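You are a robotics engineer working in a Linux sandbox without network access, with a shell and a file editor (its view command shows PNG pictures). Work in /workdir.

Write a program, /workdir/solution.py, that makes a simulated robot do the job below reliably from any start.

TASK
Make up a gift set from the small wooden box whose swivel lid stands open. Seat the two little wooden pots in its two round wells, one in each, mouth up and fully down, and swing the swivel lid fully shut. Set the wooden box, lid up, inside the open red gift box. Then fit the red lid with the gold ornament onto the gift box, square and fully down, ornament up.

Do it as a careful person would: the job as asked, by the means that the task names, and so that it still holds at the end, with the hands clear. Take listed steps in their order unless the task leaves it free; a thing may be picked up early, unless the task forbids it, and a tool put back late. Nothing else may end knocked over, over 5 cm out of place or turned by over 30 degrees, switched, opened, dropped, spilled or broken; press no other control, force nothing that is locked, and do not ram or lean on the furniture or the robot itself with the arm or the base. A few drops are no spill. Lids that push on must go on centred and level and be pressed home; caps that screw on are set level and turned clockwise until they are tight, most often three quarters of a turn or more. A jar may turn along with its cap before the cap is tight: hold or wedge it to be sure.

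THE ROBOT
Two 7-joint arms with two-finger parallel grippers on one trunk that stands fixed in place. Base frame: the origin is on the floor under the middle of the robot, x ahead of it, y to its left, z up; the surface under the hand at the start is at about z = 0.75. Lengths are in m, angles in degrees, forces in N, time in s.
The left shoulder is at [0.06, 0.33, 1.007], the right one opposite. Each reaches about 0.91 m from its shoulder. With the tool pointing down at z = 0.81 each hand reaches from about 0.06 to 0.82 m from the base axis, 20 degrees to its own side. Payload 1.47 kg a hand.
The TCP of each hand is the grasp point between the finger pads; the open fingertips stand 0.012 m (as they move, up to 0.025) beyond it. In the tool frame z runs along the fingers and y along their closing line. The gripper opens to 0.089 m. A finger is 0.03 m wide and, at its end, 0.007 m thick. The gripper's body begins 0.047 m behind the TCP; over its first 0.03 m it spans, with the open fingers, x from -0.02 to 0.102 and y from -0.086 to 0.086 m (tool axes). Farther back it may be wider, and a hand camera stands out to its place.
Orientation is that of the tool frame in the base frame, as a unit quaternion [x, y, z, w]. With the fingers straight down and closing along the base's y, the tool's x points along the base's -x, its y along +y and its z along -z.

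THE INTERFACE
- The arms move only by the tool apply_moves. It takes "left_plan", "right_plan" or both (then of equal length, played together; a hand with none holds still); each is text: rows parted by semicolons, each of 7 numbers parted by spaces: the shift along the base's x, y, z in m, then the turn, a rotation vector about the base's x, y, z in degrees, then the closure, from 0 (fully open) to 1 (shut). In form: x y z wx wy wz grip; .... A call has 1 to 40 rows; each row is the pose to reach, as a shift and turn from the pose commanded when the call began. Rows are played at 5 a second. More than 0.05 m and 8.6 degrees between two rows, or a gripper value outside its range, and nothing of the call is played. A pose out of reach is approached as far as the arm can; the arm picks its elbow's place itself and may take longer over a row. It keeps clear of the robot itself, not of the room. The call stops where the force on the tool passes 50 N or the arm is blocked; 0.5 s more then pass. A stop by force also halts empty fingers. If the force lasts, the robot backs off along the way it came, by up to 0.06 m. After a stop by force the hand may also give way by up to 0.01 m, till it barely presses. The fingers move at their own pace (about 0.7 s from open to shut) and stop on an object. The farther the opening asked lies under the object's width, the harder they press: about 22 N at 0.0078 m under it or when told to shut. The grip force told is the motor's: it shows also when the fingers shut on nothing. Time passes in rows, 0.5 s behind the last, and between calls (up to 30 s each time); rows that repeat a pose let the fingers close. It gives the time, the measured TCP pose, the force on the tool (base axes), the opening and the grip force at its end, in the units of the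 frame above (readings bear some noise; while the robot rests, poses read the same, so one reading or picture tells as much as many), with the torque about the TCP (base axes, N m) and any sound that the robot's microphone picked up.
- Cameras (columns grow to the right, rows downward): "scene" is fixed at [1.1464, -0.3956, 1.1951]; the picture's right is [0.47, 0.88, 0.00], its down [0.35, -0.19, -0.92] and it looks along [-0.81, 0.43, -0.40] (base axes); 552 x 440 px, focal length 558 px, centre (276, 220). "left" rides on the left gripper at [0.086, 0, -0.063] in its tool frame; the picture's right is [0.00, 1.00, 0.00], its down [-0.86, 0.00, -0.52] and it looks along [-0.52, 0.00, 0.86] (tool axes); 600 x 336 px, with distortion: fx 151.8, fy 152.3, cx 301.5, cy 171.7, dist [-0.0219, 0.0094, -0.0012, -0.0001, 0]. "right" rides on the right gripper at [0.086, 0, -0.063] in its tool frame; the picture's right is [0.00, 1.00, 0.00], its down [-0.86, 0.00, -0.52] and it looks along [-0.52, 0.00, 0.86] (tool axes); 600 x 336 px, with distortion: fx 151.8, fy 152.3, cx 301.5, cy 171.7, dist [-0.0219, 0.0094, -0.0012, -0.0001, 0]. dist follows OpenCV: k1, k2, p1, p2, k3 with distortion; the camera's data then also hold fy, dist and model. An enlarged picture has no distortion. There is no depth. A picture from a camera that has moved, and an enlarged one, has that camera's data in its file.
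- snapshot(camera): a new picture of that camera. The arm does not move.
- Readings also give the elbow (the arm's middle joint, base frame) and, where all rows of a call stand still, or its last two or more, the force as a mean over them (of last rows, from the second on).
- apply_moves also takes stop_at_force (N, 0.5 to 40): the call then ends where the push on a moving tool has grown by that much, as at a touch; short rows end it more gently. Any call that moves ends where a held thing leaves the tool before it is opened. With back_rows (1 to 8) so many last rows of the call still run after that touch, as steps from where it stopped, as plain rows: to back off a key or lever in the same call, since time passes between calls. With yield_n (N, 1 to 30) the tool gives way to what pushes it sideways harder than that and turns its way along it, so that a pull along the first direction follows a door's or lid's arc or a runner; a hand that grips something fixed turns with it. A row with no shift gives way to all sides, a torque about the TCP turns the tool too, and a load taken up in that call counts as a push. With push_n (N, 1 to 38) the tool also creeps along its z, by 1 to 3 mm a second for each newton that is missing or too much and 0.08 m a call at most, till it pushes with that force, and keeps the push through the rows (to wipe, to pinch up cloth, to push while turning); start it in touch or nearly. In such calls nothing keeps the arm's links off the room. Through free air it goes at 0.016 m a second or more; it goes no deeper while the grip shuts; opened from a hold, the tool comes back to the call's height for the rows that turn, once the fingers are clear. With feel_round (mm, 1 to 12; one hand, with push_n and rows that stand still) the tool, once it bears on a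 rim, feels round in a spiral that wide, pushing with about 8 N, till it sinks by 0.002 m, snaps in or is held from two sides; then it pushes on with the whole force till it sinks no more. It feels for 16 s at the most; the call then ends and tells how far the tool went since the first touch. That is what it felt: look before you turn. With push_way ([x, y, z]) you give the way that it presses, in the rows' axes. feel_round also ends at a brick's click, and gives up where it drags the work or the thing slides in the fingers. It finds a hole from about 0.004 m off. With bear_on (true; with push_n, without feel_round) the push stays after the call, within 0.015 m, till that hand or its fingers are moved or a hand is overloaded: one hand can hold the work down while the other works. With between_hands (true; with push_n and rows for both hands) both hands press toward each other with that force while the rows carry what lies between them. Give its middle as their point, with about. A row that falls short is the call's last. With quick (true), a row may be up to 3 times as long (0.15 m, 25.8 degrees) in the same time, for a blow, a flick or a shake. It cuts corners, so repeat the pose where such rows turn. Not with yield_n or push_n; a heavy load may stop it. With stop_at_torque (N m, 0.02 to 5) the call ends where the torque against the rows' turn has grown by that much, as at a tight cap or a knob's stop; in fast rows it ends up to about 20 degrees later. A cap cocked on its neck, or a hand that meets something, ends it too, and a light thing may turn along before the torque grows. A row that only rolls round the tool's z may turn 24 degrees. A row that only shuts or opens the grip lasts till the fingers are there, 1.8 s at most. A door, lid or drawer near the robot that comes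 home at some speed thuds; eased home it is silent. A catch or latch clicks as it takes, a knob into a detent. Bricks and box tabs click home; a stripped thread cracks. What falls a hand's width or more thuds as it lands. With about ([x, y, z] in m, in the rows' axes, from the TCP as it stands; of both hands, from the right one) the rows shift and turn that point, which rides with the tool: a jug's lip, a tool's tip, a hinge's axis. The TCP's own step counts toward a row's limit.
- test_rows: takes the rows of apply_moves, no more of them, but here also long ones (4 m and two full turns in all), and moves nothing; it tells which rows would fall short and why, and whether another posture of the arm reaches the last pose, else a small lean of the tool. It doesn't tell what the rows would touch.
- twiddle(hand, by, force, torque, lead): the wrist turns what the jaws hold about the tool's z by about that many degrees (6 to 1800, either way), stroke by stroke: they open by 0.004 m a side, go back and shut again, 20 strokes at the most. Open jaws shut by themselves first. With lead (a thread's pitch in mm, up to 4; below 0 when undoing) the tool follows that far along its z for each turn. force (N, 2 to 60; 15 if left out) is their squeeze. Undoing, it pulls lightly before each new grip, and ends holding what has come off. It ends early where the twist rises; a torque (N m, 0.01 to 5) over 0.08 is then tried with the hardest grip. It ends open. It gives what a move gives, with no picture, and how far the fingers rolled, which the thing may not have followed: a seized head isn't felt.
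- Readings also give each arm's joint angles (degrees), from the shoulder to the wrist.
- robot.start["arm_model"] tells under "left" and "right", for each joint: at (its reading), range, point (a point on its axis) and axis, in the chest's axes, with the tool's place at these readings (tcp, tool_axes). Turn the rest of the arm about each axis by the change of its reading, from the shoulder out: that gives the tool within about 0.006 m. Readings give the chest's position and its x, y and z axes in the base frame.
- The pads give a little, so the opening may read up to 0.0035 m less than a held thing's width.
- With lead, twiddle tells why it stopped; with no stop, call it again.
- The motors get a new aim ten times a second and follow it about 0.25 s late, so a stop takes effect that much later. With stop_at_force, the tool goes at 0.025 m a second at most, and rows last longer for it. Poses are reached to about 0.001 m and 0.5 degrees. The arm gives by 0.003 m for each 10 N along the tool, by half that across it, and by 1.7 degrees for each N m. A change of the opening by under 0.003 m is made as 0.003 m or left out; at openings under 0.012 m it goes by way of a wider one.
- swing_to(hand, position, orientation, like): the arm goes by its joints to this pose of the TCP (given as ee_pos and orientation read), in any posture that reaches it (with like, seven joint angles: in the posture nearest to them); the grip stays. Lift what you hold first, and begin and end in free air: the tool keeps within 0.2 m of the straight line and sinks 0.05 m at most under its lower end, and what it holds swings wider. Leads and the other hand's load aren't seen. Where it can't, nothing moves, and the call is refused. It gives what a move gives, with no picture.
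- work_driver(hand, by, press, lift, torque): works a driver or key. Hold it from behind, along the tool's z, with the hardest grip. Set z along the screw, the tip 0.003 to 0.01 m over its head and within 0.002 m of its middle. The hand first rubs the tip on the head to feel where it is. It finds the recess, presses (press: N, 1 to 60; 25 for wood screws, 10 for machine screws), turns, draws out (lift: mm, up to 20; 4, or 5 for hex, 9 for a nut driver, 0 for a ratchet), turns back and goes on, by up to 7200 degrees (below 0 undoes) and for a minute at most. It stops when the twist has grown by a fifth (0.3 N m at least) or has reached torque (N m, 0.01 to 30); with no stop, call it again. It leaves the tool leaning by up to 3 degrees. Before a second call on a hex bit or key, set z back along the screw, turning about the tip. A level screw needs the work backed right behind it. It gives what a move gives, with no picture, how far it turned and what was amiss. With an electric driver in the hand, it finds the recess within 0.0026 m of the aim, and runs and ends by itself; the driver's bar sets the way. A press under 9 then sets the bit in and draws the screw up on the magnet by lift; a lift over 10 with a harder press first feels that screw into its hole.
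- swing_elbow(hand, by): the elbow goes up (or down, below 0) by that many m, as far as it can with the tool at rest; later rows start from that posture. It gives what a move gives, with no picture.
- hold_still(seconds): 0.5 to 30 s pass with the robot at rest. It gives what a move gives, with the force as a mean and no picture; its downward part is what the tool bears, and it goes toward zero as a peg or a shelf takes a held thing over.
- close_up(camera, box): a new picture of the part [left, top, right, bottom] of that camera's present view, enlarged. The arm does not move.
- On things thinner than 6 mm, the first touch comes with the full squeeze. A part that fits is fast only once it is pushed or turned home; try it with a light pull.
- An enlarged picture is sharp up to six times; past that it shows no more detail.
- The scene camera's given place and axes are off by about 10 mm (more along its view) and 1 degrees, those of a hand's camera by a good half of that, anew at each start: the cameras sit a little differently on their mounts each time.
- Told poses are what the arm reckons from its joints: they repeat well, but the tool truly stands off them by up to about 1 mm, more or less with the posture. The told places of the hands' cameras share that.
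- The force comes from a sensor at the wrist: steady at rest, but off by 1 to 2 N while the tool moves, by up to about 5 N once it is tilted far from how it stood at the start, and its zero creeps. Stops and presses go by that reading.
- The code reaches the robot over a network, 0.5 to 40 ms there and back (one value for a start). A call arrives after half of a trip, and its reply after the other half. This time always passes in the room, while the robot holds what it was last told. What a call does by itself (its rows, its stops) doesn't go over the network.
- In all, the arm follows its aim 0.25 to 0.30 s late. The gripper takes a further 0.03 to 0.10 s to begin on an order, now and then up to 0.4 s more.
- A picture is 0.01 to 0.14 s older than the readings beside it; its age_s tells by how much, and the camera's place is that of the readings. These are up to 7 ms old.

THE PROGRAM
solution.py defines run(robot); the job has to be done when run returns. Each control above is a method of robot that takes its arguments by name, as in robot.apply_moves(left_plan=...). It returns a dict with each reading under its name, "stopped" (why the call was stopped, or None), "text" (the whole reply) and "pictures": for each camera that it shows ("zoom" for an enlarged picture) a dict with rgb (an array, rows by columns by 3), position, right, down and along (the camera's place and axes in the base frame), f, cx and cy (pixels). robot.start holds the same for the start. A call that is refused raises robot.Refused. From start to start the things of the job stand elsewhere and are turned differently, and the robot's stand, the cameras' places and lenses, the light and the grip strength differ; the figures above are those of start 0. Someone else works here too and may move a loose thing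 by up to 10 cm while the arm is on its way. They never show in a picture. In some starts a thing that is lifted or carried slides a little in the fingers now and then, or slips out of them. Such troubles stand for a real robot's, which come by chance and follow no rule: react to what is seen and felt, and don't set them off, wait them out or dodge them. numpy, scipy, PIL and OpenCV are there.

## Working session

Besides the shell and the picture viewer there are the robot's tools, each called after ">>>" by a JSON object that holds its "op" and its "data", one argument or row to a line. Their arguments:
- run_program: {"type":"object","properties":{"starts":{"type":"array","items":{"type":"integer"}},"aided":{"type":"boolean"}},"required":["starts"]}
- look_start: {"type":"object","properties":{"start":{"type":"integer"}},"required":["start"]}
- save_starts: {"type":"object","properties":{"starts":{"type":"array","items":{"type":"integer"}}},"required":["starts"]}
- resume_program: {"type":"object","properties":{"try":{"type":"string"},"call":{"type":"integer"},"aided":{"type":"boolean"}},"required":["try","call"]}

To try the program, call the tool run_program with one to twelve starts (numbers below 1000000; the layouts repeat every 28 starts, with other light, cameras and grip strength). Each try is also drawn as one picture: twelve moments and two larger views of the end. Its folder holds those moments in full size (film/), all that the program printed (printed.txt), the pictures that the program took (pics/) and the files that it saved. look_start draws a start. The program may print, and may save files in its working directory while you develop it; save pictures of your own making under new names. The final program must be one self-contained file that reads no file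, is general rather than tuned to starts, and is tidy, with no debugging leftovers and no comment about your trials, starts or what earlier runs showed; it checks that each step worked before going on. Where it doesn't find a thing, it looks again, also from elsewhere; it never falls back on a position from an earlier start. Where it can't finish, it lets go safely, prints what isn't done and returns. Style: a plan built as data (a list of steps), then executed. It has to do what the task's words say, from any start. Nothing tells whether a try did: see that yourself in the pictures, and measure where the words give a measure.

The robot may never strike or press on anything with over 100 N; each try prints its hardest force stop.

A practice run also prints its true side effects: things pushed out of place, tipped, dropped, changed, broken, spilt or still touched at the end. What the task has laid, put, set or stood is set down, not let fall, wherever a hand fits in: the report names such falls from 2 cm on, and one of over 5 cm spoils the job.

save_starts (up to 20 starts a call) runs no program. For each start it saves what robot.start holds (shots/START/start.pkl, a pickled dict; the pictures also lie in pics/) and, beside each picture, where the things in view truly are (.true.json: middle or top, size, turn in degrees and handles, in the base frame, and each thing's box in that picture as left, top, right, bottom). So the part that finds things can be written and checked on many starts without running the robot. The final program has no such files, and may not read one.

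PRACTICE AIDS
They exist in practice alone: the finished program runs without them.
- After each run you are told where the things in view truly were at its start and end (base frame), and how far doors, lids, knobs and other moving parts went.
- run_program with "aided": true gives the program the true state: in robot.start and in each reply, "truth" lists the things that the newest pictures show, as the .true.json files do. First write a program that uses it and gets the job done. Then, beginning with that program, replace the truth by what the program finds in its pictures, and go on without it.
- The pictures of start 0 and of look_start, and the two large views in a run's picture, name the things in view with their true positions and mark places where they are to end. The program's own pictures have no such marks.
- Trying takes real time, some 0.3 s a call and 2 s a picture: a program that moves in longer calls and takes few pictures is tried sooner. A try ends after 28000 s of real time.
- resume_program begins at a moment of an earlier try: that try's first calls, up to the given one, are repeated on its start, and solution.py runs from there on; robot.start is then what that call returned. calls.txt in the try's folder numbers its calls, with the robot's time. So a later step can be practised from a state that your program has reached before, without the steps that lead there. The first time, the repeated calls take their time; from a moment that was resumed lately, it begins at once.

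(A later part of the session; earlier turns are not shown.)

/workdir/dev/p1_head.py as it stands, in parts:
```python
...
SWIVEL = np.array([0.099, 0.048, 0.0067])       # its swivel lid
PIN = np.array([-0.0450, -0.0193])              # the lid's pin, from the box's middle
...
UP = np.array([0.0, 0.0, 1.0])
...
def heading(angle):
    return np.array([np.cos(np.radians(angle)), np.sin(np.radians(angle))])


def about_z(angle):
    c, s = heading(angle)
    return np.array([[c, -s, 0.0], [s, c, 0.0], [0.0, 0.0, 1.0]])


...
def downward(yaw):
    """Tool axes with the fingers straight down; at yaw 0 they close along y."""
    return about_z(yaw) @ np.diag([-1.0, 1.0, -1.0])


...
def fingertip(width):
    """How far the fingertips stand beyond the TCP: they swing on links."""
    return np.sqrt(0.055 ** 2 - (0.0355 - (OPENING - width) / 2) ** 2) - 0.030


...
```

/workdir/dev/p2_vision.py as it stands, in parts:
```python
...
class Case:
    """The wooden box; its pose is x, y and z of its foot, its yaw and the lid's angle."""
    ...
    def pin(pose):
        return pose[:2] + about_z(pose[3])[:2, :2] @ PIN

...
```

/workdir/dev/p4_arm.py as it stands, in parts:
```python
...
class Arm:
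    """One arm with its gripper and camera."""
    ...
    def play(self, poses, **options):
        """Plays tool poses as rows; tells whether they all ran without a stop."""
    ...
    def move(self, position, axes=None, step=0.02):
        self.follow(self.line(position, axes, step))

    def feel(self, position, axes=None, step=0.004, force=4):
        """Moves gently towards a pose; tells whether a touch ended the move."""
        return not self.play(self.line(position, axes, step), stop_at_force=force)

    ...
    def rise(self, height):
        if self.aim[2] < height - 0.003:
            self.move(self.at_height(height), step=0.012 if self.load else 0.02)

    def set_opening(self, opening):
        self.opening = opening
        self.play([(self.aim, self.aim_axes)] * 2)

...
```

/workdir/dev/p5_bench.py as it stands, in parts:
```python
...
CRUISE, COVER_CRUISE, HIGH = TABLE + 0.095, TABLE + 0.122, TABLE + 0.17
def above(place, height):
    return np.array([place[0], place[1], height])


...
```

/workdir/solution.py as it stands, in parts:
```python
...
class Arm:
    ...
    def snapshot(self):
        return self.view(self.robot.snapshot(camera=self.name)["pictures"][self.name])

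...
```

```bash
cd /workdir; cut -c1-200 runs/011_start1/trace.txt | head -230
```

```text
1 2.1 take_arm>park>swing [0.3294, 0.5203, 1.0196] yaw 95.2 w 0.0888 j3/7 -2.1 -119.3
2 8.5 calibrate>overviews>swing [0.4802, 0.0602, 0.9703] yaw 0.2 w 0.0888 j3/7 8.5 -135.5
3 snapshot calibrate>overviews>snapshot
      T wooden pot (0.512, -0.313, 0.758) -160.0 0 None rel 
      T wooden pot (0.592, -0.335, 0.758) -48.0 0 None rel 
      T swivel lid (0.537, -0.274, 0.78) None None 120.0 rel 
      T filled wooden box (0.47, -0.222, 0.763) 149.0 0 None rel 
      T red gift box lid (0.547, 0.37, 0.777) -122.0 0 None rel 
      T red gift box (0.62, 0.03, 0.77) 90.0 0 None rel 
4 10.7 calibrate>overviews>swing [0.4805, -0.179, 0.97] yaw -0.3 w 0.0888 j3/7 -11.0 -159.1
5 snapshot calibrate>overviews>snapshot
6 12.0 calibrate>overviews>swing [0.4798, -0.42, 0.9694] yaw -32.2 w 0.0888 j3/7 -19.9 -157.4
7 snapshot calibrate>overviews>snapshot
8 15.7 calibrate>set_opening [0.4799, -0.4199, 0.9698] yaw -32.0 w 0.0888 j3/7 -19.8 -157.5
9 19.9 calibrate>swing [0.5904, -0.0381, 0.9403] yaw -171.3 w 0.0888 j3/7 -0.8 19.9
10 close_up calibrate>close_up
11 21.8 calibrate>swing [0.5502, 0.0319, 0.9195] yaw -108.2 w 0.0888 j3/7 1.3 -34.8
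12 close_up calibrate>close_up
13 23.8 calibrate>swing [0.6203, -0.0187, 0.9504] yaw -55.7 w 0.0888 j3/7 1.6 -94.7
14 close_up calibrate>close_up
15 25.1 calibrate>swing [0.6094, 0.0502, 0.93] yaw -25.1 w 0.0888 j3/7 2.5 -119.5
16 close_up calibrate>close_up
17 26.5 calibrate>swing [0.5898, 0.0321, 0.9001] yaw 9.5 w 0.0888 j3/7 21.4 -147.4
18 close_up calibrate>close_up
      fit Gift [0.6193 0.0301 0.79  ] [90.1  0.   0. ] 0.93 569 d [-1.  -1.9  0. ] [-4.600e-03 -2.000e-04  3.100e-03  1.120e-02  2.978e-01  3.000e-02]
19 27.6 find_wooden_things>overviews>rise>move [0.5905, 0.032, 0.9199] yaw 9.4 w 0.0888 j3/7 21.6 -147.6
20 28.6 find_wooden_things>overviews>swing [0.5298, 0.0596, 0.9695] yaw 0.0 w 0.0888 j3/7 10.9 -137.3
21 snapshot find_wooden_things>overviews>snapshot
22 30.8 find_wooden_things>overviews>swing [0.5303, -0.1791, 0.9704] yaw -2.1 w 0.0888 j3/7 5.6 -159.7
23 snapshot find_wooden_things>overviews>snapshot
24 32.3 find_wooden_things>overviews>swing [0.5303, -0.4199, 0.97] yaw -30.7 w 0.0888 j3/7 -8.2 -160.5
25 snapshot find_wooden_things>overviews>snapshot
26 46.0 seat_pot>make_room>pick_case>approach>travel [0.481, -0.2616, 0.8699] yaw -174.8 w 0.0621 j3/7 2.7 3.9
27 47.6 seat_pot>make_room>pick_case>approach>travel [0.4692, -0.2221, 0.8448] yaw 148.7 w 0.0621 j3/7 5.2 45.9
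28 close_up seat_pot>make_room>pick_case>approach>look_at_case>look>close_up
      fit Case [ 0.4692 -0.2214  0.75  ] [148.9 120.5] 0.96 266 d [-0.5  0.5  0. ] 
29 51.5 seat_pot>make_room>pick_case>descend>feel [0.4696, -0.2217, 0.7819] yaw 148.8 w 0.0621 j3/7 4.8 47.3
30 52.6 seat_pot>make_room>pick_case>grip>set_opening [0.4696, -0.2218, 0.7819] yaw 148.8 w 0.048 j3/7 4.8 47.4
31 54.4 seat_pot>make_room>pick_case>rise>move [0.469, -0.2216, 0.845] yaw 148.8 w 0.048 j3/7 5.2 46.2
32 55.9 seat_pot>make_room>travel [0.4904, -0.2217, 0.8449] yaw 178.7 w 0.048 j3/7 5.9 15.9
33 56.7 seat_pot>make_room>stand_load>move [0.49, -0.2217, 0.8449] yaw 178.6 w 0.048 j3/7 5.9 16.0
34 60.1 seat_pot>make_room>stand_load>feel [0.4896, -0.2213, 0.7897] yaw 178.6 w 0.048 j3/7 5.5 17.0
35 62.1 seat_pot>make_room>stand_load>feel [0.4896, -0.2215, 0.782] yaw 178.6 w 0.048 j3/7 5.4 17.2 stopped in row 8 (right hand): the force on the tool changed by as much as was asked; the 
36 63.1 seat_pot>make_room>stand_load>feel>check_load [0.4896, -0.2215, 0.782] yaw 178.6 w 0.048 j3/7 5.4 17.2
37 64.3 seat_pot>make_room>stand_load>release>set_opening [0.4897, -0.2215, 0.7821] yaw 178.6 w 0.0579 j3/7 5.4 17.2
38 65.7 seat_pot>make_room>stand_load>rise>move [0.4896, -0.2219, 0.8454] yaw 178.6 w 0.0579 j3/7 5.9 16.0
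39 close_up seat_pot>make_room>look_at_case>look>close_up
      T swivel lid (0.574, -0.233, 0.78) None None 120.0 rel 
      T filled wooden box (0.49, -0.221, 0.763) 179.0 0 None rel 
      fit Case [ 0.4892 -0.221   0.75  ] [178.6 120.5] 0.95 265 d [-0.1  0.4  0. ] 
40 67.2 seat_pot>pick_pot>approach>travel [0.5127, -0.3113, 0.845] yaw -169.7 w 0.0461 j3/7 1.4 -8.0
41 close_up seat_pot>pick_pot>approach>look_at_pot>close_up
      fit Pot [ 0.5109 -0.3129  0.7585] [] 1.00 48 d [-1.6 -1.4  0. ] 
      fit Mouth [ 0.511  -0.3128  0.7585] [] 1.00 32 d [0.1 0.1 0. ] 
42 68.0 seat_pot>pick_pot>descend>move [0.5111, -0.3128, 0.8451] yaw -169.8 w 0.0461 j3/7 1.3 -8.0
43 72.0 seat_pot>pick_pot>descend>feel [0.5108, -0.3128, 0.7781] yaw -169.8 w 0.0461 j3/7 1.2 -7.7
44 73.2 seat_pot>pick_pot>grip>set_opening [0.5107, -0.3128, 0.778] yaw -169.8 w 0.0232 j3/7 1.2 -7.7
45 74.6 seat_pot>pick_pot>grip>set_opening [0.5107, -0.3128, 0.778] yaw -169.8 w 0.0432 j3/7 1.2 -7.7
46 76.9 find_wooden_things>overviews>rise>move [0.5103, -0.3132, 0.9203] yaw -169.8 w 0.0432 j3/7 1.3 -8.1
47 80.2 find_wooden_things>overviews>swing [0.5317, 0.0599, 0.97] yaw -0.0 w 0.0432 j3/7 11.2 -137.1
48 snapshot find_wooden_things>overviews>snapshot
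      T wooden pot (0.53, -0.399, 0.758) -165.0 0 None rel 
49 81.8 find_wooden_things>overviews>swing [0.5319, -0.1809, 0.97] yaw -2.2 w 0.0432 j3/7 5.9 -159.9
50 snapshot find_wooden_things>overviews>snapshot
51 84.0 find_wooden_things>overviews>swing [0.5322, -0.4191, 0.9702] yaw -30.6 w 0.0432 j3/7 -7.6 -160.1
52 snapshot find_wooden_things>overviews>snapshot
53 97.0 seat_pot>pick_pot>approach>travel [0.5311, -0.3985, 0.8446] yaw -170.0 w 0.0461 j3/7 -12.1 -20.1
54 close_up seat_pot>pick_pot>approach>look_at_pot>close_up
      fit Pot [ 0.5291 -0.3983  0.7585] [] 1.00 48 d [-1.6  0.   0. ] 
      fit Mouth [ 0.5291 -0.3982  0.7585] [] 1.00 32 d [0.1 0.  0. ] 
55 101.1 seat_pot>pick_pot>descend>feel [0.5287, -0.398, 0.778] yaw -170.1 w 0.0461 j3/7 -10.5 -22.8
56 102.2 seat_pot>pick_pot>grip>set_opening [0.5287, -0.398, 0.7779] yaw -170.1 w 0.0328 j3/7 -10.5 -22.8
57 104.0 seat_pot>pick_pot>rise>move [0.5287, -0.399, 0.8453] yaw -170.1 w 0.0328 j3/7 -11.6 -20.6
58 105.3 seat_pot>approach>travel [0.5179, -0.2718, 0.8446] yaw -156.9 w 0.0232 j3/7 -4.1 -16.0 stopped in row 5 (right hand): the held thing left the tool; the commanded pose is now the
59 106.4 seat_pot>approach>travel>check_load [0.5178, -0.2722, 0.8445] yaw -157.0 w 0.0232 j3/7 -4.1 -16.2
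60 107.8 find_wooden_things>overviews>rise>move [0.5173, -0.2716, 0.9197] yaw -157.0 w 0.0232 j3/7 -4.0 -15.7
61 111.7 find_wooden_things>overviews>swing [0.5339, 0.0599, 0.9703] yaw -0.2 w 0.0232 j3/7 12.3 -136.7
62 snapshot find_wooden_things>overviews>snapshot
      T wooden pot (0.621, -0.287, 0.758) -126.0 0 None rel 
      T wooden pot (0.593, -0.335, 0.758) -48.0 0 None rel 
63 113.2 find_wooden_things>overviews>swing [0.534, -0.181, 0.9706] yaw -2.5 w 0.0232 j3/7 7.2 -159.4
64 snapshot find_wooden_things>overviews>snapshot
65 115.4 find_wooden_things>overviews>swing [0.5346, -0.4199, 0.9698] yaw -30.7 w 0.0232 j3/7 -6.5 -160.3
66 snapshot find_wooden_things>overviews>snapshot
67 128.5 seat_pot>pick_pot>approach>travel [0.594, -0.3339, 0.845] yaw -129.9 w 0.0461 j3/7 -8.9 -53.3
68 close_up seat_pot>pick_pot>approach>look_at_pot>close_up
      fit Pot [ 0.5922 -0.3359  0.7585] [] 0.98 47 d [-2.4 -2.1  0. ] 
      fit Mouth [ 0.5923 -0.3356  0.7585] [] 1.00 32 d [0.1 0.2 0. ] 
69 129.3 seat_pot>pick_pot>descend>move [0.5919, -0.3364, 0.8448] yaw -129.9 w 0.0461 j3/7 -9.0 -53.6
70 133.3 seat_pot>pick_pot>descend>feel [0.5917, -0.3358, 0.7781] yaw -129.9 w 0.0461 j3/7 -7.7 -54.6
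71 134.7 seat_pot>pick_pot>grip>set_opening [0.5916, -0.3359, 0.7781] yaw -129.9 w 0.0328 j3/7 -7.7 -54.6
72 136.5 seat_pot>pick_pot>rise>move [0.5912, -0.3364, 0.845] yaw -129.9 w 0.0328 j3/7 -8.3 -53.4
73 138.1 seat_pot>approach>travel [0.5127, -0.2223, 0.8452] yaw -151.6 w 0.0328 j3/7 -6.2 -16.0
74 close_up seat_pot>approach>sight_pot_and_well>close_up
      T wooden pot (0.514, -0.221, 0.826) -70.0 2 None rel [ 1.8 -0.5 19.2]
      fit Pot [ 0.5134 -0.222   0.8272] [] 0.79 26 d [0.1 0.5 1.6] 
      fit Pot [ 0.5122 -0.2208  0.8241] [] 0.43 15 d [-1.1  1.7  3.5] 
      fit Pot [ 0.5134 -0.222   0.8273] [] 0.79 26 d [5.4 3.4 1.7] 
      fit Pot [ 0.5134 -0.222   0.8272] [] 0.79 26 d [5.4 3.4 6.6] 
      fit Pot [ 0.5115 -0.2252  0.8203] [] 0.38 14 d [-7.1 -5.6 -5.3] 
      fit Pot [ 0.5162 -0.2227  0.8176] [] 0.24 9 d [-2.4 -3.1 -3. ] 
      fit Case [ 0.4892 -0.2213  0.75  ] [178.5 120.4] 0.85 114 d [-1. -0.  0.] 
75 140.4 seat_pot>feel [0.511, -0.2218, 0.8137] yaw -151.5 w 0.0328 j3/7 -5.8 -16.5
76 close_up seat_pot>sight_pot_and_well>close_up
      T wooden pot (0.513, -0.221, 0.795) -70.0 2 None rel [ 2.1  0.3 18.7]
      fit Pot [ 0.5123 -0.2209  0.7965] [] 0.82 27 d [0.6 0.5 0.8] 
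      fit Pot [ 0.5123 -0.2209  0.7965] [] 0.82 27 d [0.6 0.5 5.8] 
      fit Pot [ 0.5078 -0.2234  0.7928] [] 0.76 25 d [ 1.4  0.9 -2.9] 
      fit Pot [ 0.5123 -0.2209  0.7965] [] 0.82 27 d [5.9 3.4 5.8] 
      fit Pot [ 0.5123 -0.2209  0.7965] [] 0.82 27 d [-4.6 -2.3  0.8] 
      fit Pot [ 0.5218 -0.2161  0.7944] [] 0.25 9 d [4.8 2.5 3.7] 
      fit Case [ 0.4892 -0.2213  0.75  ] [179.1 119.7] 0.83 69 d [-0. -0.  0.] 
77 142.6 seat_pot>feel [0.511, -0.2226, 0.8015] yaw -151.5 w 0.0328 j3/7 -5.6 -16.8
78 143.7 seat_pot>release>set_opening [0.5109, -0.2226, 0.8015] yaw -151.5 w 0.0408 j3/7 -5.6 -16.8
79 144.9 seat_pot>rise>move [0.5109, -0.2225, 0.8453] yaw -151.5 w 0.0408 j3/7 -5.8 -16.0
80 close_up seat_pot>note_seated>close_up
      T wooden pot (0.512, -0.221, 0.761) -69.0 0 None rel 
      fit Case [ 0.4891 -0.2213  0.75  ] [178.9 120.1] 0.89 170 d [-0.1  0.   0. ] 
      fit Mouth [ 0.5114 -0.2206  0.761 ] [] 1.00 32 d [-0.5  1.1  0. ] 
      fit Mouth [ 0.4706 -0.2231  0.761 ] [] 0.33 9 d [ 4.3 -2.2  0. ] 
      fit Mouth [ 0.4706 -0.2231  0.761 ] [] 0.32 9 d [ 2.3 -2.2  0. ] 
      fit Mouth [ 0.4702 -0.2202  0.761 ] [] 0.32 7 d [ 3.8 -1.3  0. ] 
      fit Mouth [ 0.4643 -0.2209  0.761 ] [] 0.00 0 d [0. 0. 0.] 
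      fit Mouth [ 0.4706 -0.2231  0.761 ] [] 0.33 9 d [ 4.3 -0.2  0. ] 
81 147.9 seat_pot>pick_pot>approach>travel [0.6244, -0.2886, 0.8455] yaw 129.9 w 0.0456 j3/7 -20.1 46.6
82 close_up seat_pot>pick_pot>approach>look_at_pot>close_up
      fit Pot [ 0.6198 -0.2868  0.7585] [] 1.00 48 d [-4.2  1.3  0. ] 
      fit Mouth [ 0.6199 -0.2869  0.7585] [] 1.00 32 d [ 0.1 -0.1  0. ] 
83 148.8 seat_pot>pick_pot>descend>move [0.6192, -0.287, 0.8449] yaw 129.9 w 0.0456 j3/7 -20.1 46.8
84 152.7 seat_pot>pick_pot>descend>feel [0.6196, -0.2867, 0.778] yaw 129.9 w 0.0456 j3/7 -17.8 44.9
85 153.9 seat_pot>pick_pot>grip>set_opening [0.6196, -0.2868, 0.7775] yaw 129.9 w 0.032 j3/7 -17.8 44.9
86 155.7 seat_pot>pick_pot>rise>move [0.6195, -0.2866, 0.8454] yaw 130.1 w 0.032 j3/7 -19.7 47.0
87 157.8 seat_pot>approach>travel [0.4661, -0.2207, 0.8448] yaw 178.9 w 0.032 j3/7 -11.9 15.1
88 close_up seat_pot>approach>sight_pot_and_well>close_up
      T wooden pot (0.468, -0.221, 0.826) -77.0 0 None rel [ 2.   0.4 18.8]
      fit Pot [ 0.4667 -0.2203  0.8274] [] 0.97 30 d [0.5 0.1 1.6] 
      fit Pot [ 0.4632 -0.2193  0.8191] [] 0.25 8 d [-3.   1.1 -1.7] 
      fit Pot [ 0.4666 -0.2203  0.8274] [] 0.97 30 d [ 6.5 -0.   1.6] 
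      fit Pot [ 0.4667 -0.2203  0.8274] [] 0.97 30 d [ 6.5 -0.1  6.6] 
      fit Pot [ 0.4705 -0.2243  0.8277] [] 0.40 14 d [-1.7 -3.8  1.9] 
      fit Pot [ 0.4697 -0.2209  0.8173] [] 0.24 8 d [-2.5 -0.5 -3.5] 
      fit Case [ 0.4895 -0.221   0.75  ] [178.9 120. ] 0.95 155 d [0.4 0.3 0. ] 
89 160.1 seat_pot>feel [0.4665, -0.2209, 0.8137] yaw 178.9 w 0.032 j3/7 -11.5 14.5
90 close_up seat_pot>sight_pot_and_well>close_up
      T wooden pot (0.468, -0.221, 0.795) -77.0 1 None rel [ 1.4  0.1 18.7]
      fit Pot [ 0.4674 -0.2206  0.7965] [] 0.90 28 d [ 0.2 -0.1  0.2] 
      fit Pot [ 0.4674 -0.2206  0.7965] [] 0.90 28 d [ 0.2 -0.1  5.2] 
      fit Pot [ 0.4674 -0.2207  0.7965] [] 0.90 28 d [ 6.2 -0.2  0.2] 
      fit Pot [ 0.4674 -0.2206  0.7965] [] 0.90 28 d [ 6.2 -0.2  5.2] 
      fit Pot [ 0.4674 -0.2206  0.7965] [] 0.90 28 d [-5.8  0.   0.2] 
      fit Pot [ 0.4702 -0.2219  0.7869] [] 0.22 7 d [-3.  -1.3 -4.4] 
      fit Case [ 0.4895 -0.2213  0.75  ] [179.3 119.3] 0.95 121 d [ 0.  -0.3  0. ] 
91 snapshot seat_pot>sight_pot_and_well>look>snapshot
92 163.2 seat_pot>feel [0.4664, -0.2207, 0.801] yaw 178.9 w 0.032 j3/7 -11.3 14.6
93 164.3 seat_pot>release>set_opening [0.4665, -0.2208, 0.8011] yaw 178.9 w 0.0403 j3/7 -11.3 14.6
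94 165.5 seat_pot>rise>move [0.4661, -0.221, 0.8453] yaw 178.9 w 0.04 j3/7 -11.4 16.2
95 close_up seat_pot>note_seated>close_up
      T wooden pot (0.469, -0.22, 0.761) -76.0 0 None rel 
      fit Case [ 0.4891 -0.2208  0.75  ] [178.8 120.3] 0.92 190 d [-0.6  0.4  0. ] 
      fit Mouth [ 0.5115 -0.2201  0.761 ] [] 1.00 32 d [-0.4  1.1  0. ] 
      fit Mouth [ 0.4675 -0.22    0.761 ] [] 1.00 32 d [1.2 0.3 0. ] 
96 167.5 shut_case>approach>travel [0.6303, -0.2383, 0.8438] yaw 180.0 w 0.0 j3/7 -13.6 3.6
97 close_up shut_case>approach>look_at_case>look>close_up
      fit Case [ 0.4886 -0.221   0.75  ] [178.7 120. ] 0.34 27 d [-0.5 -0.2  0. ] 
98 snapshot shut_case>approach>look_at_case>look>snapshot
99 169.8 find_wooden_things>overviews>rise>move [0.6302, -0.2382, 0.9204] yaw -180.0 w 0.0 j3/7 -14.2 5.0
100 173.4 find_wooden_things>overviews>swing [0.5337, 0.0595, 0.9695] yaw 0.2 w 0.0 j3/7 11.2 -137.5
101 snapshot find_wooden_things>overviews>snapshot
102 175.6 find_wooden_things>overviews>swing [0.5343, -0.1793, 0.97] yaw -2.6 w 0.0 j3/7 5.9 -159.3
103 snapshot find_wooden_things>overviews>snapshot
104 177.0 find_wooden_things>overviews>swing [0.534, -0.4194, 0.9706] yaw -30.9 w 0.0 j3/7 6.3 -159.7
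105 snapshot find_wooden_things>overviews>snapshot
106 189.1 shut_case>approach>travel [0.6289, -0.241, 0.8446] yaw -30.0 w 0.0 j3/7 18.6 -134.0
107 close_up shut_case>approach>look_at_case>look>close_up
      fit Case [ 0.4893 -0.2218  0.75  ] [179.2 119.8] 0.98 175 d [-0.6 -0.4  0. ] 
108 192.2 shut_case>descend>feel [0.6286, -0.2411, 0.797] yaw -30.0 w 0.0 j3/7 17.5 -132.8
109 200.8 shut_case [0.4616, -0.268, 0.7973] yaw -29.9 w 0.0 j3/7 22.6 -137.2 heard: thud
110 202.1 shut_case [0.4557, -0.2554, 0.7973] yaw -29.9 w 0.0 j3/7 23.4 -135.6
111 202.8 shut_case>move [0.4559, -0.2614, 0.7973] yaw -30.0 w 0.0 j3/7 23.1 -136.5
112 204.0 shut_case>rise>move [0.4556, -0.2613, 0.8452] yaw -30.0 w 0.0 j3/7 23.6 -140.6
113 205.2 shut_case>approach>travel [0.4891, -0.2215, 0.8447] yaw -15.9 w 0.0888 j3/7 25.4 -147.3
114 close_up shut_case>approach>look_at_case>look>close_up
      T wooden pot (-0.166, 1.392, 0.017) -56.0 90 None rel 
      T swivel lid (0.272, -0.13, 0.03) None None 136.5 rel 
      T filled wooden box (0.362, -0.119, 0.013) 5.0 0 None rel 
      fit Case [ 0.4893 -0.2218  0.75  ] [179.2   0. ] 0.00 0 d [0. 0. 0.] 
115 snapshot shut_case>approach>look_at_case>look>snapshot
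      T wooden pot (-0.178, 1.411, 0.017) -56.0 90 None rel 
116 208.2 find_wooden_things>overviews>rise>move [0.4892, -0.2218, 0.9191] yaw -16.0 w 0.0888 j3/7 25.2 -150.8
117 210.8 find_wooden_things>overviews>swing [0.5341, 0.0594, 0.9697] yaw -0.1 w 0.0888 j3/7 10.4 -137.5
118 snapshot find_wooden_things>overviews>snapshot
      T wooden pot (-0.709, 2.179, 0.017) -55.0 90 None rel 
119 213.0 find_wooden_things>overviews>swing [0.5342, -0.1787, 0.9702] yaw -2.3 w 0.0888 j3/7 5.2 -159.8
120 snapshot find_wooden_things>overviews>snapshot
      T wooden pot (-0.728, 2.207, 0.017) 125.0 90 None rel 
121 214.6 find_wooden_things>overviews>swing [0.5338, -0.419, 0.9703] yaw -30.9 w 0.0888 j3/7 8.8 -159.6
122 snapshot find_wooden_things>overviews>snapshot
123 226.4 find_wooden_things>overviews>swing [0.5853, 0.0827, 0.9306] yaw -99.8 w 0.0888 j3/7 3.4 -40.9
124 snapshot find_wooden_things>overviews>snapshot
125 227.7 find_wooden_things>overviews>swing [0.6444, -0.1111, 0.9302] yaw -100.0 w 0.0888 j3/7 1.8 -59.0
126 snapshot find_wooden_things>overviews>snapshot
127 229.8 find_wooden_things>overviews>swing [0.6443, -0.3491, 0.9295] yaw -99.9 w 0.0888 j3/7 0.8 -81.7
128 snapshot find_wooden_things>overviews>snapshot
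129 246.0 find_wooden_things>overviews>swing [0.483, -0.0083, 0.9205] yaw -59.7 w 0.0888 j3/7 6.4 -81.4
130 snapshot find_wooden_things>overviews>snapshot
131 247.4 find_wooden_things>overviews>swing [0.4841, -0.2495, 0.92] yaw -59.9 w 0.0888 j3/7 -4.1 -109.0
132 snapshot find_wooden_things>overviews>snapshot
133 249.0 find_wooden_things>overviews>swing [0.4839, -0.4894, 0.9196] yaw -60.0 w 0.0888 j3/7 -19.9 -140.5
134 snapshot find_wooden_things>overviews>snapshot
135 273.2 find_wooden_things>overviews>swing [0.5356, 0.0578, 0.9702] yaw -0.0 w 0.0888 j3/7 11.8 -137.4
136 snapshot find_wooden_things>overviews>snapshot
137 274.6 find_wooden_things>overviews>swing [0.5342, -0.1829, 0.9698] yaw -2.4 w 0.0888 j3/7 6.6 -160.0
138 snapshot find_wooden_things>overviews>snapshot
139 276.9 find_wooden_things>overviews>swing [0.5339, -0.4189, 0.9702] yaw -30.7 w 0.0888 j3/7 9.6 -159.5
140 snapshot find_wooden_things>overviews>snapshot
141 288.2 find_wooden_things>overviews>swing [0.585, 0.0831, 0.93] yaw -100.0 w 0.0888 j3/7 2.5 -40.8
142 snapshot find_wooden_things>overviews>snapshot
143 289.4 find_wooden_things>overviews>swing [0.6437, -0.1104, 0.9303] yaw -100.0 w 0.0888 j3/7 0.9 -59.1
144 snapshot find_wooden_things>overviews>snapshot
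145 290.8 find_wooden_things>overviews>swing [0.6436, -0.3512, 0.9296] yaw -100.1 w 0.0888 j3/7 0.2 -81.9
146 snapshot find_wooden_things>overviews>snapshot
147 306.7 find_wooden_things>overviews>swing [0.4832, -0.0094, 0.9202] yaw -60.2 w 0.0888 j3/7 6.5 -81.5
148 snapshot find_wooden_things>overviews>snapshot
149 308.8 find_wooden_things>overviews>swing [0.484, -0.2493, 0.9197] yaw -59.8 w 0.0888 j3/7 -4.1 -109.2
150 snapshot find_wooden_things>overviews>snapshot
151 310.3 find_wooden_things>overviews>swing [0.4839, -0.4905, 0.9196] yaw -60.1 w 0.0888 j3/7 -20.0 -140.8
152 snapshot find_wooden_things>overviews>snapshot
153 335.3 find_wooden_things>overviews>swing [0.5349, 0.0585, 0.9696] yaw -0.1 w 0.0888 j3/7 11.9 -137.3
154 snapshot find_wooden_things>overviews>snapshot
155 337.6 find_wooden_things>overviews>swing [0.5344, -0.1788, 0.9699] yaw -2.3 w 0.0888 j3/7 6.7 -159.6
```

```bash
cd /workdir; ls runs/011_start1/film runs/011_start1/pics | head -80; sed -n 106,112p runs/011_start1/calls.txt | cut -c1-1500
```

```text
runs/011_start1/film:
00_0s.png
01_22s.png
02_51s.png
03_67s.png
04_97s.png
05_115s.png
06_153s.png
07_189s.png
08_226s.png
09_288s.png
10_354s.png
11_399s.png

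runs/011_start1/pics:
000_left.json
000_left.png
000_right.json
000_right.png
000_scene.json
000_scene.png
004_right.json
004_right.png
006_right.json
006_right.png
008_right.json
008_right.png
012_zoom.json
012_zoom.png
015_zoom.json
015_zoom.png
017_zoom.json
017_zoom.png
019_zoom.json
019_zoom.png
021_zoom.json
021_zoom.png
025_right.json
025_right.png
027_right.json
027_right.png
029_right.json
029_right.png
033_zoom.json
033_zoom.png
047_zoom.json
047_zoom.png
050_zoom.json
050_zoom.png
059_right.json
059_right.png
061_right.json
061_right.png
063_right.json
063_right.png
066_zoom.json
066_zoom.png
076_right.json
076_right.png
078_right.json
078_right.png
081_right.json
081_right.png
084_zoom.json
084_zoom.png
091_zoom.json
091_zoom.png
093_zoom.json
093_zoom.png
098_zoom.json
098_zoom.png
100_zoom.json
100_zoom.png
107_zoom.json
107_zoom.png
109_zoom.json
109_zoom.png
110_right.json
110_right.png
115_zoom.json
106 189.1 s apply_moves
107 189.1 s close_up
108 192.2 s apply_moves
109 200.8 s apply_moves
110 202.1 s apply_moves
111 202.8 s apply_moves
112 204.0 s apply_moves
```

View /workdir/runs/011_start1/film.png

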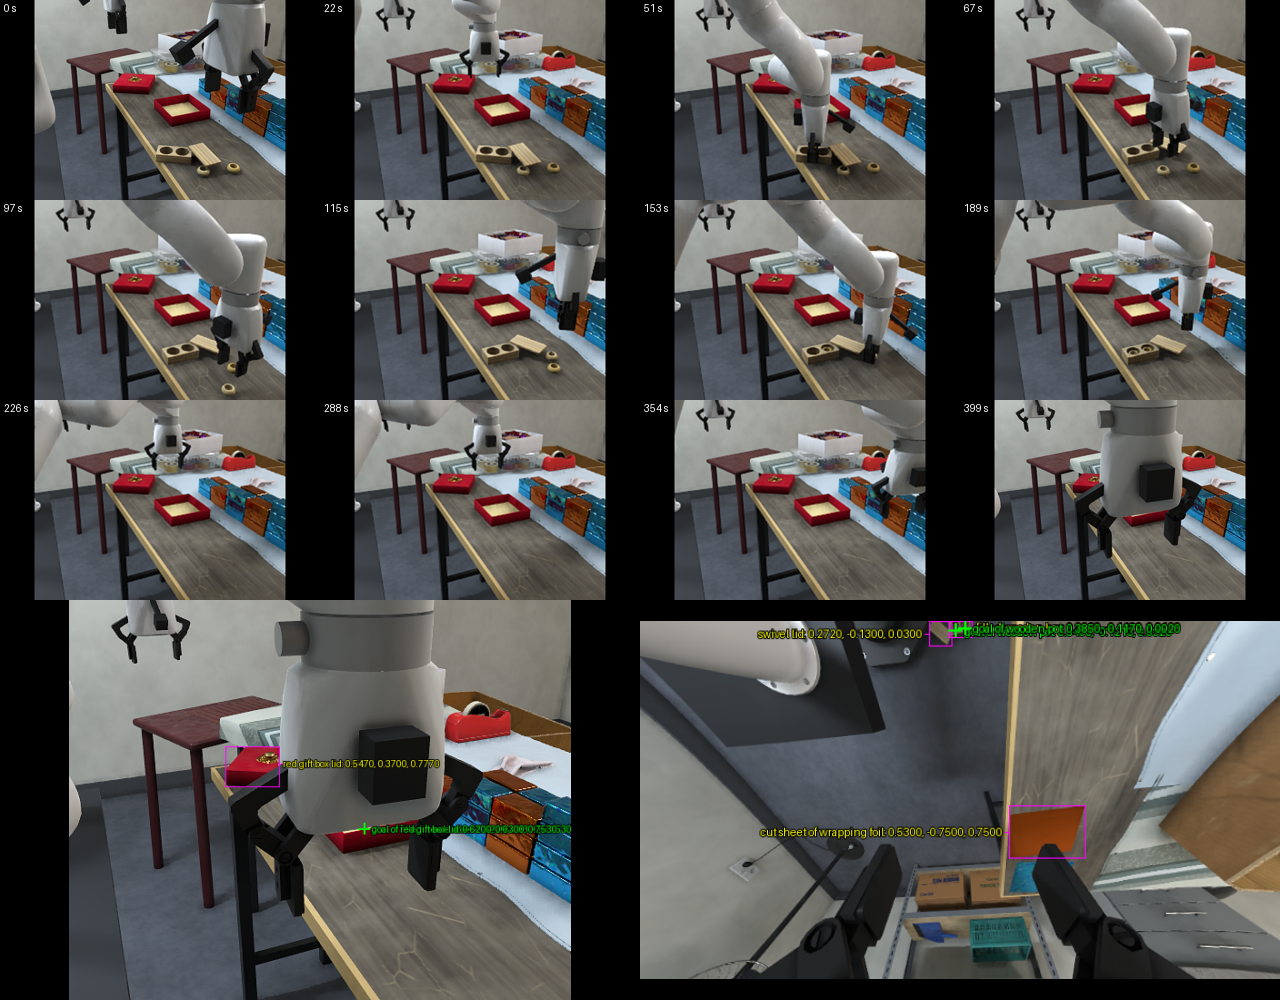

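```bash
cd /workdir; cat dev/p1_head.py dev/p2_vision.py > solution.py; cat >> solution.py <<'EOF'
def run(robot):
    case=np.array([0.4893,-0.2218,0.75,179.2,119.8]); yaw=-30; lever=.078
    cur=np.array(robot.start['right_ee_pos'])
    angles = np.linspace(case[4], 0, int(abs(case[4]) / 6) + 2)
    for angle in angles[:16]:
        finger = np.abs(heading(case[3] + angle - yaw)) @ (0.007, 0.015)
        p=np.array([*Case.pin(case),cur[2]])+about_z(case[3]+angle)@(lever, SWIVEL[1] / 2 - PIN[1] + finger, 0)
        d=p-cur; cur=p
        r=robot.apply_moves(right_plan="%f %f 0 0 0 0 1"%(d[0],d[1]),stop_at_force=6)
        s=robot.snapshot(camera='scene')
        print(round(angle),r['right_ee_pos'],r['right_force'],[(t['centre'],t.get('yaw'),t.get('tilt'),t.get('now')) for t in s['truth'] if t['name'] in('swivel lid','filled wooden box')])
EOF
```

```text
(no output)
```

>>> {"op": "resume_program", "data": {
  "try": "011_start1",
  "call": 108,
  "aided": true
}}

```text
start 1: the program ran to its end; ended at 209 s after 32 calls; force stops 0; side effects: ready box lid is still touched; picture: runs/012_start1/film.png
truly, at the start (base frame, m): wooden pot middle [0.512, -0.313, 0.758], turned -160.0 degrees; pin end well top [0.49, -0.234, 0.752], turned 149.0 degrees; wooden pot middle [0.592, -0.335, 0.758], turned -48.0 degrees; free end well top [0.451, -0.21, 0.752], turned 149.0 degrees; swivel lid middle [0.537, -0.274, 0.78], turned to 120.0 degrees (shut 0.0, open 135.0); filled wooden box middle [0.47, -0.222, 0.763], turned 149.0 degrees; red gift box top [0.62, 0.03, 0.753], turned 90.0 degrees; red gift box lid middle [0.547, 0.37, 0.777], turned -122.0 degrees; red gift box middle [0.62, 0.03, 0.77], turned 90.0 degrees; cut sheet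 of wrapping foil middle [0.53, -0.75, 0.75], its own corners [[0.624, -0.825, 0.751], [0.616, -0.665, 0.751], [0.436, -0.675, 0.75], [0.445, -0.834, 0.75]], 100% lying open; wrapped parcel middle [0.816, -0.287, 0.868], turned 93.0 degrees; wrapped parcel middle [0.815, -0.288, 0.834], turned 93.0 degrees
truly, at the end (base frame, m): wooden pot middle [0.463, -0.22, 0.761], turned -101.0 degrees; pin end well top [0.463, -0.222, 0.752], turned 146.0 degrees; wooden pot middle [0.426, -0.196, 0.761], turned -109.0 degrees; free end well top [0.425, -0.197, 0.752], turned 146.0 degrees; swivel lid middle [0.471, -0.262, 0.78], turned to 75.0 degrees (shut 0.0, open 135.0); filled wooden box middle [0.444, -0.209, 0.763], turned 146.0 degrees; red gift box top [0.62, 0.03, 0.753], turned 90.0 degrees; red gift box lid middle [0.547, 0.37, 0.777], turned -122.0 degrees; wrapped parcel middle [0.811, -0.288, 0.767], turned 93.0 degrees; wrapped parcel middle [0.813, -0.288, 0.801], turned 92.0 degrees; wrapped parcel middle [0.815, -0.288, 0.834], turned 93.0 degrees; wrapped parcel middle [0.816, -0.287, 0.868], turned 93.0 degrees; wrapped parcel middle [0.807, -0.183, 0.767], turned 92.0 degrees; wrapped parcel middle [0.809, -0.183, 0.801], turned 91.0 degrees; wrapped parcel middle [0.81, -0.184, 0.834], turned 92.0 degrees; red gift box middle [0.62, 0.03, 0.77], turned 90.0 degrees
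truly, parts that move: swivel lid turns from 0 (shut) to 135 (open) degrees: 120 at the start, 75 to 120 on the way, 75 at the end; swivel lid turns from 0 (shut) to 135 (open) degrees: 120 at the start, 120 to 120 on the way, 120 at the end; swivel lid turns from 0 (shut) to 135 (open) degrees: 0 at the start, 0 to 0 on the way, 0 at the end; swivel lid turns from 0 (shut) to 135 (open) degrees: 120 at the start, 120 to 120 on the way, 120 at the end; swivel lid turns from 0 (shut) to 135 (open) degrees: 120 at the start, 120 to 120 on the way, 120 at the end
120 [0.6217, -0.2435, 0.7963] [-0.4, 0.4, 0.3] [([0.573, -0.234, 0.78], None, None, 118.6), ([0.49, -0.221, 0.763], 179.0, 0, None)]
114 [0.6181, -0.2526, 0.7975] [-0.7, 0.3, 0.0] [([0.57, -0.237, 0.78], None, None, 115.4), ([0.489, -0.221, 0.763], 178.0, 0, None)]
108 [0.6134, -0.2602, 0.7974] [-0.6, 0.6, 0.1] [([0.567, -0.242, 0.78], None, None, 111.9), ([0.488, -0.222, 0.763], 177.0, 0, None)]
102 [0.608, -0.2682, 0.7975] [-0.3, 0.4, 0.2] [([0.563, -0.248, 0.78], None, None, 110.5), ([0.487, -0.224, 0.763], 174.0, 0, None)]
96 [0.601, -0.2754, 0.797] [-0.4, 0.2, 0.3] [([0.558, -0.255, 0.78], None, None, 109.6), ([0.484, -0.225, 0.763], 170.0, 0, None)]
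90 [0.5928, -0.2823, 0.7972] [-0.4, 0.3, 0.0] [([0.551, -0.26, 0.78], None, None, 107.5), ([0.48, -0.226, 0.763], 167.0, 0, None)]
84 [0.5846, -0.2874, 0.7971] [-0.8, 0.6, 0.4] [([0.545, -0.264, 0.78], None, None, 103.9), ([0.478, -0.226, 0.763], 165.0, 0, None)]
78 [0.5753, -0.2925, 0.7972] [-0.3, 0.3, -0.1] [([0.538, -0.269, 0.78], None, None, 103.1), ([0.474, -0.227, 0.763], 162.0, 0, None)]
72 [0.5653, -0.296, 0.7968] [-0.7, 0.5, 0.1] [([0.529, -0.272, 0.78], None, None, 100.3), ([0.47, -0.226, 0.763], 159.0, 0, None)]
66 [0.5554, -0.2987, 0.7966] [-0.7, 0.4, 0.4] [([0.521, -0.274, 0.78], None, None, 97.7), ([0.466, -0.225, 0.763], 156.0, 0, None)]
60 [0.5445, -0.3002, 0.7974] [-0.2, 0.2, 0.0] [([0.513, -0.275, 0.78], None, None, 92.5), ([0.464, -0.224, 0.763], 155.0, 0, None)]
54 [0.5345, -0.3013, 0.7971] [-0.9, 0.6, 0.2] [([0.505, -0.275, 0.78], None, None, 90.0), ([0.459, -0.223, 0.763], 152.0, 0, None)]
48 [0.525, -0.3012, 0.7969] [-0.6, 0.3, 0.0] [([0.497, -0.273, 0.78], None, None, 82.8), ([0.458, -0.221, 0.763], 152.0, 0, None)]
42 [0.5147, -0.2996, 0.797] [-0.4, 0.1, 0.0] [([0.487, -0.271, 0.78], None, None, 81.3), ([0.452, -0.218, 0.763], 150.0, 0, None)]
36 [0.5051, -0.297, 0.797] [-0.2, 0.5, 0.0] [([0.479, -0.267, 0.78], None, None, 76.7), ([0.449, -0.214, 0.763], 148.0, 0, None)]
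30 [0.4952, -0.2937, 0.7968] [-0.5, 0.5, 0.1] [([0.471, -0.262, 0.78], None, None, 75.0), ([0.444, -0.209, 0.763], 146.0, 0, None)]
```

```bash
cd /workdir; cat dev/p1_head.py dev/p2_vision.py dev/p3_search.py dev/p4_arm.py dev/p5_bench.py > solution.py; cat >> solution.py <<'EOF'
def run(robot):
    arm=Arm(robot,'right'); arm.opening=0
    def T(tag):
        s=robot.snapshot(camera='scene'); r=robot.hold_still(seconds=0.5)
        d={t['name']:t for t in s['truth'] if t['name'] in('swivel lid','filled wooden box') and t['centre'][0]<.8}
        b,l=d['filled wooden box'],d['swivel lid']
        print(tag,r['right_ee_pos'],r['right_force'],r['right_wrist_torque'],r['right_width'],b['centre'],b['yaw'],b['tilt'],l['now'])
        return np.array([*b['centre'][:2],.75,b['yaw'],l['now']])
    arm.rise(CRUISE); arm.set_opening(.062)
    case=np.array([0.4893,-0.2218,0.75,179.2,119.8])
    def pose(case,a,dz=0,lever=.035):
        return above(Case.pin(case),.75+.026+.0018+fingertip(.048)+dz)+about_z(case[3]+a)@(lever,.0193,0), downward(case[3]+a)
    for mode,target in ((0,-3),(0.0015,120),(0.0015,-3),('push',120),('push',-3)):
        p,ax=pose(case,case[4]); arm.move(p+UP*.02,ax); arm.feel(p,ax); arm.set_opening(.038); T('grip')
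        dz=0 if mode=='push' else -mode
        if dz: arm.move(*pose(case,case[4],dz)); T('pressed')
        A=np.linspace(case[4],target,19)[1:]
        for part in (A[:6],A[6:12],A[12:]):
            ps=[pose(case,a,dz) for a in part]
            if mode=='push': ps=[(above(p,arm.aim[2]),x) for p,x in ps]
            arm.play(ps,**({'push_n':4} if mode=='push' else {})); 
            if mode!='push': arm.aim=ps[-1][0]
            T('%s %.0f'%(mode,part[-1]))
        arm.set_opening(.062); arm.rise(.83); case=T('free')
EOF
```

```text
(no output)
```

>>> {"op": "resume_program", "data": {
  "try": "011_start1",
  "call": 108,
  "aided": true
}}

```text
start 1: the program ran to its end; ended at 286 s after 98 calls; force stops 0; side effects: none; picture: runs/013_start1/film.png
truly, at the start (base frame, m): wooden pot middle [0.512, -0.313, 0.758], turned -160.0 degrees; pin end well top [0.49, -0.234, 0.752], turned 149.0 degrees; wooden pot middle [0.592, -0.335, 0.758], turned -48.0 degrees; free end well top [0.451, -0.21, 0.752], turned 149.0 degrees; swivel lid middle [0.537, -0.274, 0.78], turned to 120.0 degrees (shut 0.0, open 135.0); filled wooden box middle [0.47, -0.222, 0.763], turned 149.0 degrees; red gift box top [0.62, 0.03, 0.753], turned 90.0 degrees; red gift box lid middle [0.547, 0.37, 0.777], turned -122.0 degrees; red gift box middle [0.62, 0.03, 0.77], turned 90.0 degrees; cut sheet of wrapping foil middle [0.53, -0.75, 0.75], its own corners [[0.624, -0.825, 0.751], [0.616, -0.665, 0.751], [0.436, -0.675, 0.75], [0.445, -0.834, 0.75]], 100% lying open; wrapped parcel middle [0.816, -0.287, 0.868], turned 93.0 degrees; wrapped parcel middle [0.815, -0.288, 0.834], turned 93.0 degrees
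truly, at the end (base frame, m): pin end well top [0.509, -0.192, 0.752], turned 114.0 degrees; free end well top [0.49, -0.151, 0.752], turned 114.0 degrees; swivel lid middle [0.498, -0.172, 0.78], turned to 1.7 degrees (shut 0.0, open 135.0); filled wooden box middle [0.499, -0.171, 0.763], turned 114.0 degrees; red gift box top [0.62, 0.03, 0.753], turned 90.0 degrees; red gift box lid middle [0.547, 0.37, 0.777], turned -122.0 degrees; red gift box middle [0.62, 0.03, 0.77], turned 90.0 degrees; wrapped parcel middle [0.81, -0.184, 0.834], turned 92.0 degrees; wrapped parcel middle [0.809, -0.183, 0.801], turned 91.0 degrees; wrapped parcel middle [0.807, -0.183, 0.767], turned 92.0 degrees; wrapped parcel middle [0.806, -0.081, 0.834], turned 92.0 degrees; wrapped parcel middle [0.806, -0.08, 0.801], turned 92.0 degrees; wrapped parcel middle [0.804, -0.079, 0.767], turned 93.0 degrees; wrapped parcel middle [0.813, -0.288, 0.801], turned 92.0 degrees; wrapped parcel middle [0.815, -0.288, 0.834], turned 93.0 degrees; wrapped parcel middle [0.811, -0.288, 0.767], turned 93.0 degrees
truly, parts that move: swivel lid turns from 0 (shut) to 135 (open) degrees: 120 at the start, -0 to 120.3 on the way, 1.7 at the end
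, 0.763] 118.0 0 58.7
grip [0.4993, -0.2201, 0.8002] [-0.6, 0.7, 0.7] [-0.11, -0.08, 0.0] 0.048 [0.496, -0.172, 0.763] 118.0 0 58.1
pressed [0.4994, -0.2201, 0.8002] [-1.3, 0.3, 3.0] [-0.07, -0.1, 0.01] 0.048 [0.496, -0.172, 0.763] 119.0 0 58.1
0.0015 79 [0.5074, -0.2311, 0.8001] [-0.4, 0.5, 3.1] [-0.04, -0.05, 0.0] 0.048 [0.497, -0.173, 0.763] 118.0 0 78.4
0.0015 100 [0.519, -0.2387, 0.8003] [-0.3, 0.0, 3.1] [-0.02, -0.01, -0.01] 0.048 [0.496, -0.173, 0.763] 119.0 0 98.5
0.0015 120 [0.5327, -0.2425, 0.8003] [-0.5, 0.4, 3.3] [-0.03, -0.01, -0.01] 0.048 [0.497, -0.173, 0.763] 118.0 0 119.9
free [0.5325, -0.2424, 0.8296] [-0.5, 0.2, 0.1] [-0.04, -0.08, -0.01] 0.0621 [0.497, -0.173, 0.763] 118.0 0 119.9
grip [0.533, -0.2437, 0.8007] [-0.4, 0.1, 0.5] [-0.06, -0.1, -0.01] 0.048 [0.498, -0.173, 0.764] 118.0 1 120.3
pressed [0.5331, -0.2437, 0.8007] [-0.8, 0.0, 2.8] [-0.03, -0.06, 0.01] 0.048 [0.498, -0.173, 0.764] 118.0 1 120.3
0.0015 79 [0.508, -0.232, 0.8005] [-0.7, -0.6, 4.5] [-0.04, -0.04, 0.0] 0.048 [0.499, -0.172, 0.764] 117.0 1 80.8
0.0015 38 [0.4962, -0.2068, 0.8006] [-0.4, 0.2, 4.6] [-0.2, -0.11, -0.01] 0.048 [0.5, -0.172, 0.763] 116.0 1 40.1
0.0015 -3 [0.5035, -0.1802, 0.8008] [-0.6, -0.9, 4.4] [-0.07, 0.07, 0.02] 0.048 [0.5, -0.172, 0.763] 115.0 0 -0.0
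free [0.5034, -0.1803, 0.8289] [-0.3, 0.4, 0.2] [-0.06, -0.05, 0.0] 0.0621 [0.499, -0.172, 0.763] 115.0 0 0.0
grip [0.5029, -0.1808, 0.7999] [-0.2, 0.5, 0.9] [-0.1, -0.04, 0.0] 0.048 [0.499, -0.172, 0.763] 115.0 0 0.2
push 40 [0.4963, -0.207, 0.7999] [-0.4, 0.7, 3.6] [-0.07, -0.1, 0.0] 0.048 [0.501, -0.172, 0.763] 115.0 0 40.4
push 80 [0.5072, -0.2323, 0.7998] [-0.3, 0.4, 3.5] [-0.05, -0.06, -0.01] 0.048 [0.5, -0.172, 0.763] 115.0 0 80.6
push 120 [0.5312, -0.2443, 0.7998] [-1.4, -0.4, 4.3] [0.02, 0.08, 0.03] 0.048 [0.497, -0.174, 0.763] 119.0 0 116.5
free [0.5308, -0.2441, 0.8278] [-0.5, 0.0, 0.1] [0.0, -0.08, 0.0] 0.0621 [0.497, -0.174, 0.763] 119.0 0 116.6
grip [0.532, -0.2439, 0.7997] [-0.6, 0.3, 0.9] [-0.04, -0.08, 0.0] 0.048 [0.497, -0.174, 0.763] 119.0 0 117.2
push 77 [0.5074, -0.2326, 0.7998] [-1.2, 0.0, 4.7] [0.0, -0.09, 0.01] 0.048 [0.498, -0.174, 0.763] 118.0 0 78.4
push 37 [0.4958, -0.2074, 0.7999] [-0.2, -0.3, 3.2] [-0.05, -0.07, -0.02] 0.048 [0.499, -0.172, 0.763] 116.0 0 39.8
push -3 [0.503, -0.1816, 0.8] [-0.4, 0.0, 4.7] [-0.07, 0.02, -0.01] 0.048 [0.5, -0.171, 0.763] 114.0 0 1.6
free [0.5024, -0.1809, 0.8284] [-0.5, 0.0, 0.1] [0.0, -0.09, -0.01] 0.0621 [0.499, -0.171, 0.763] 114.0 0 1.7
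```

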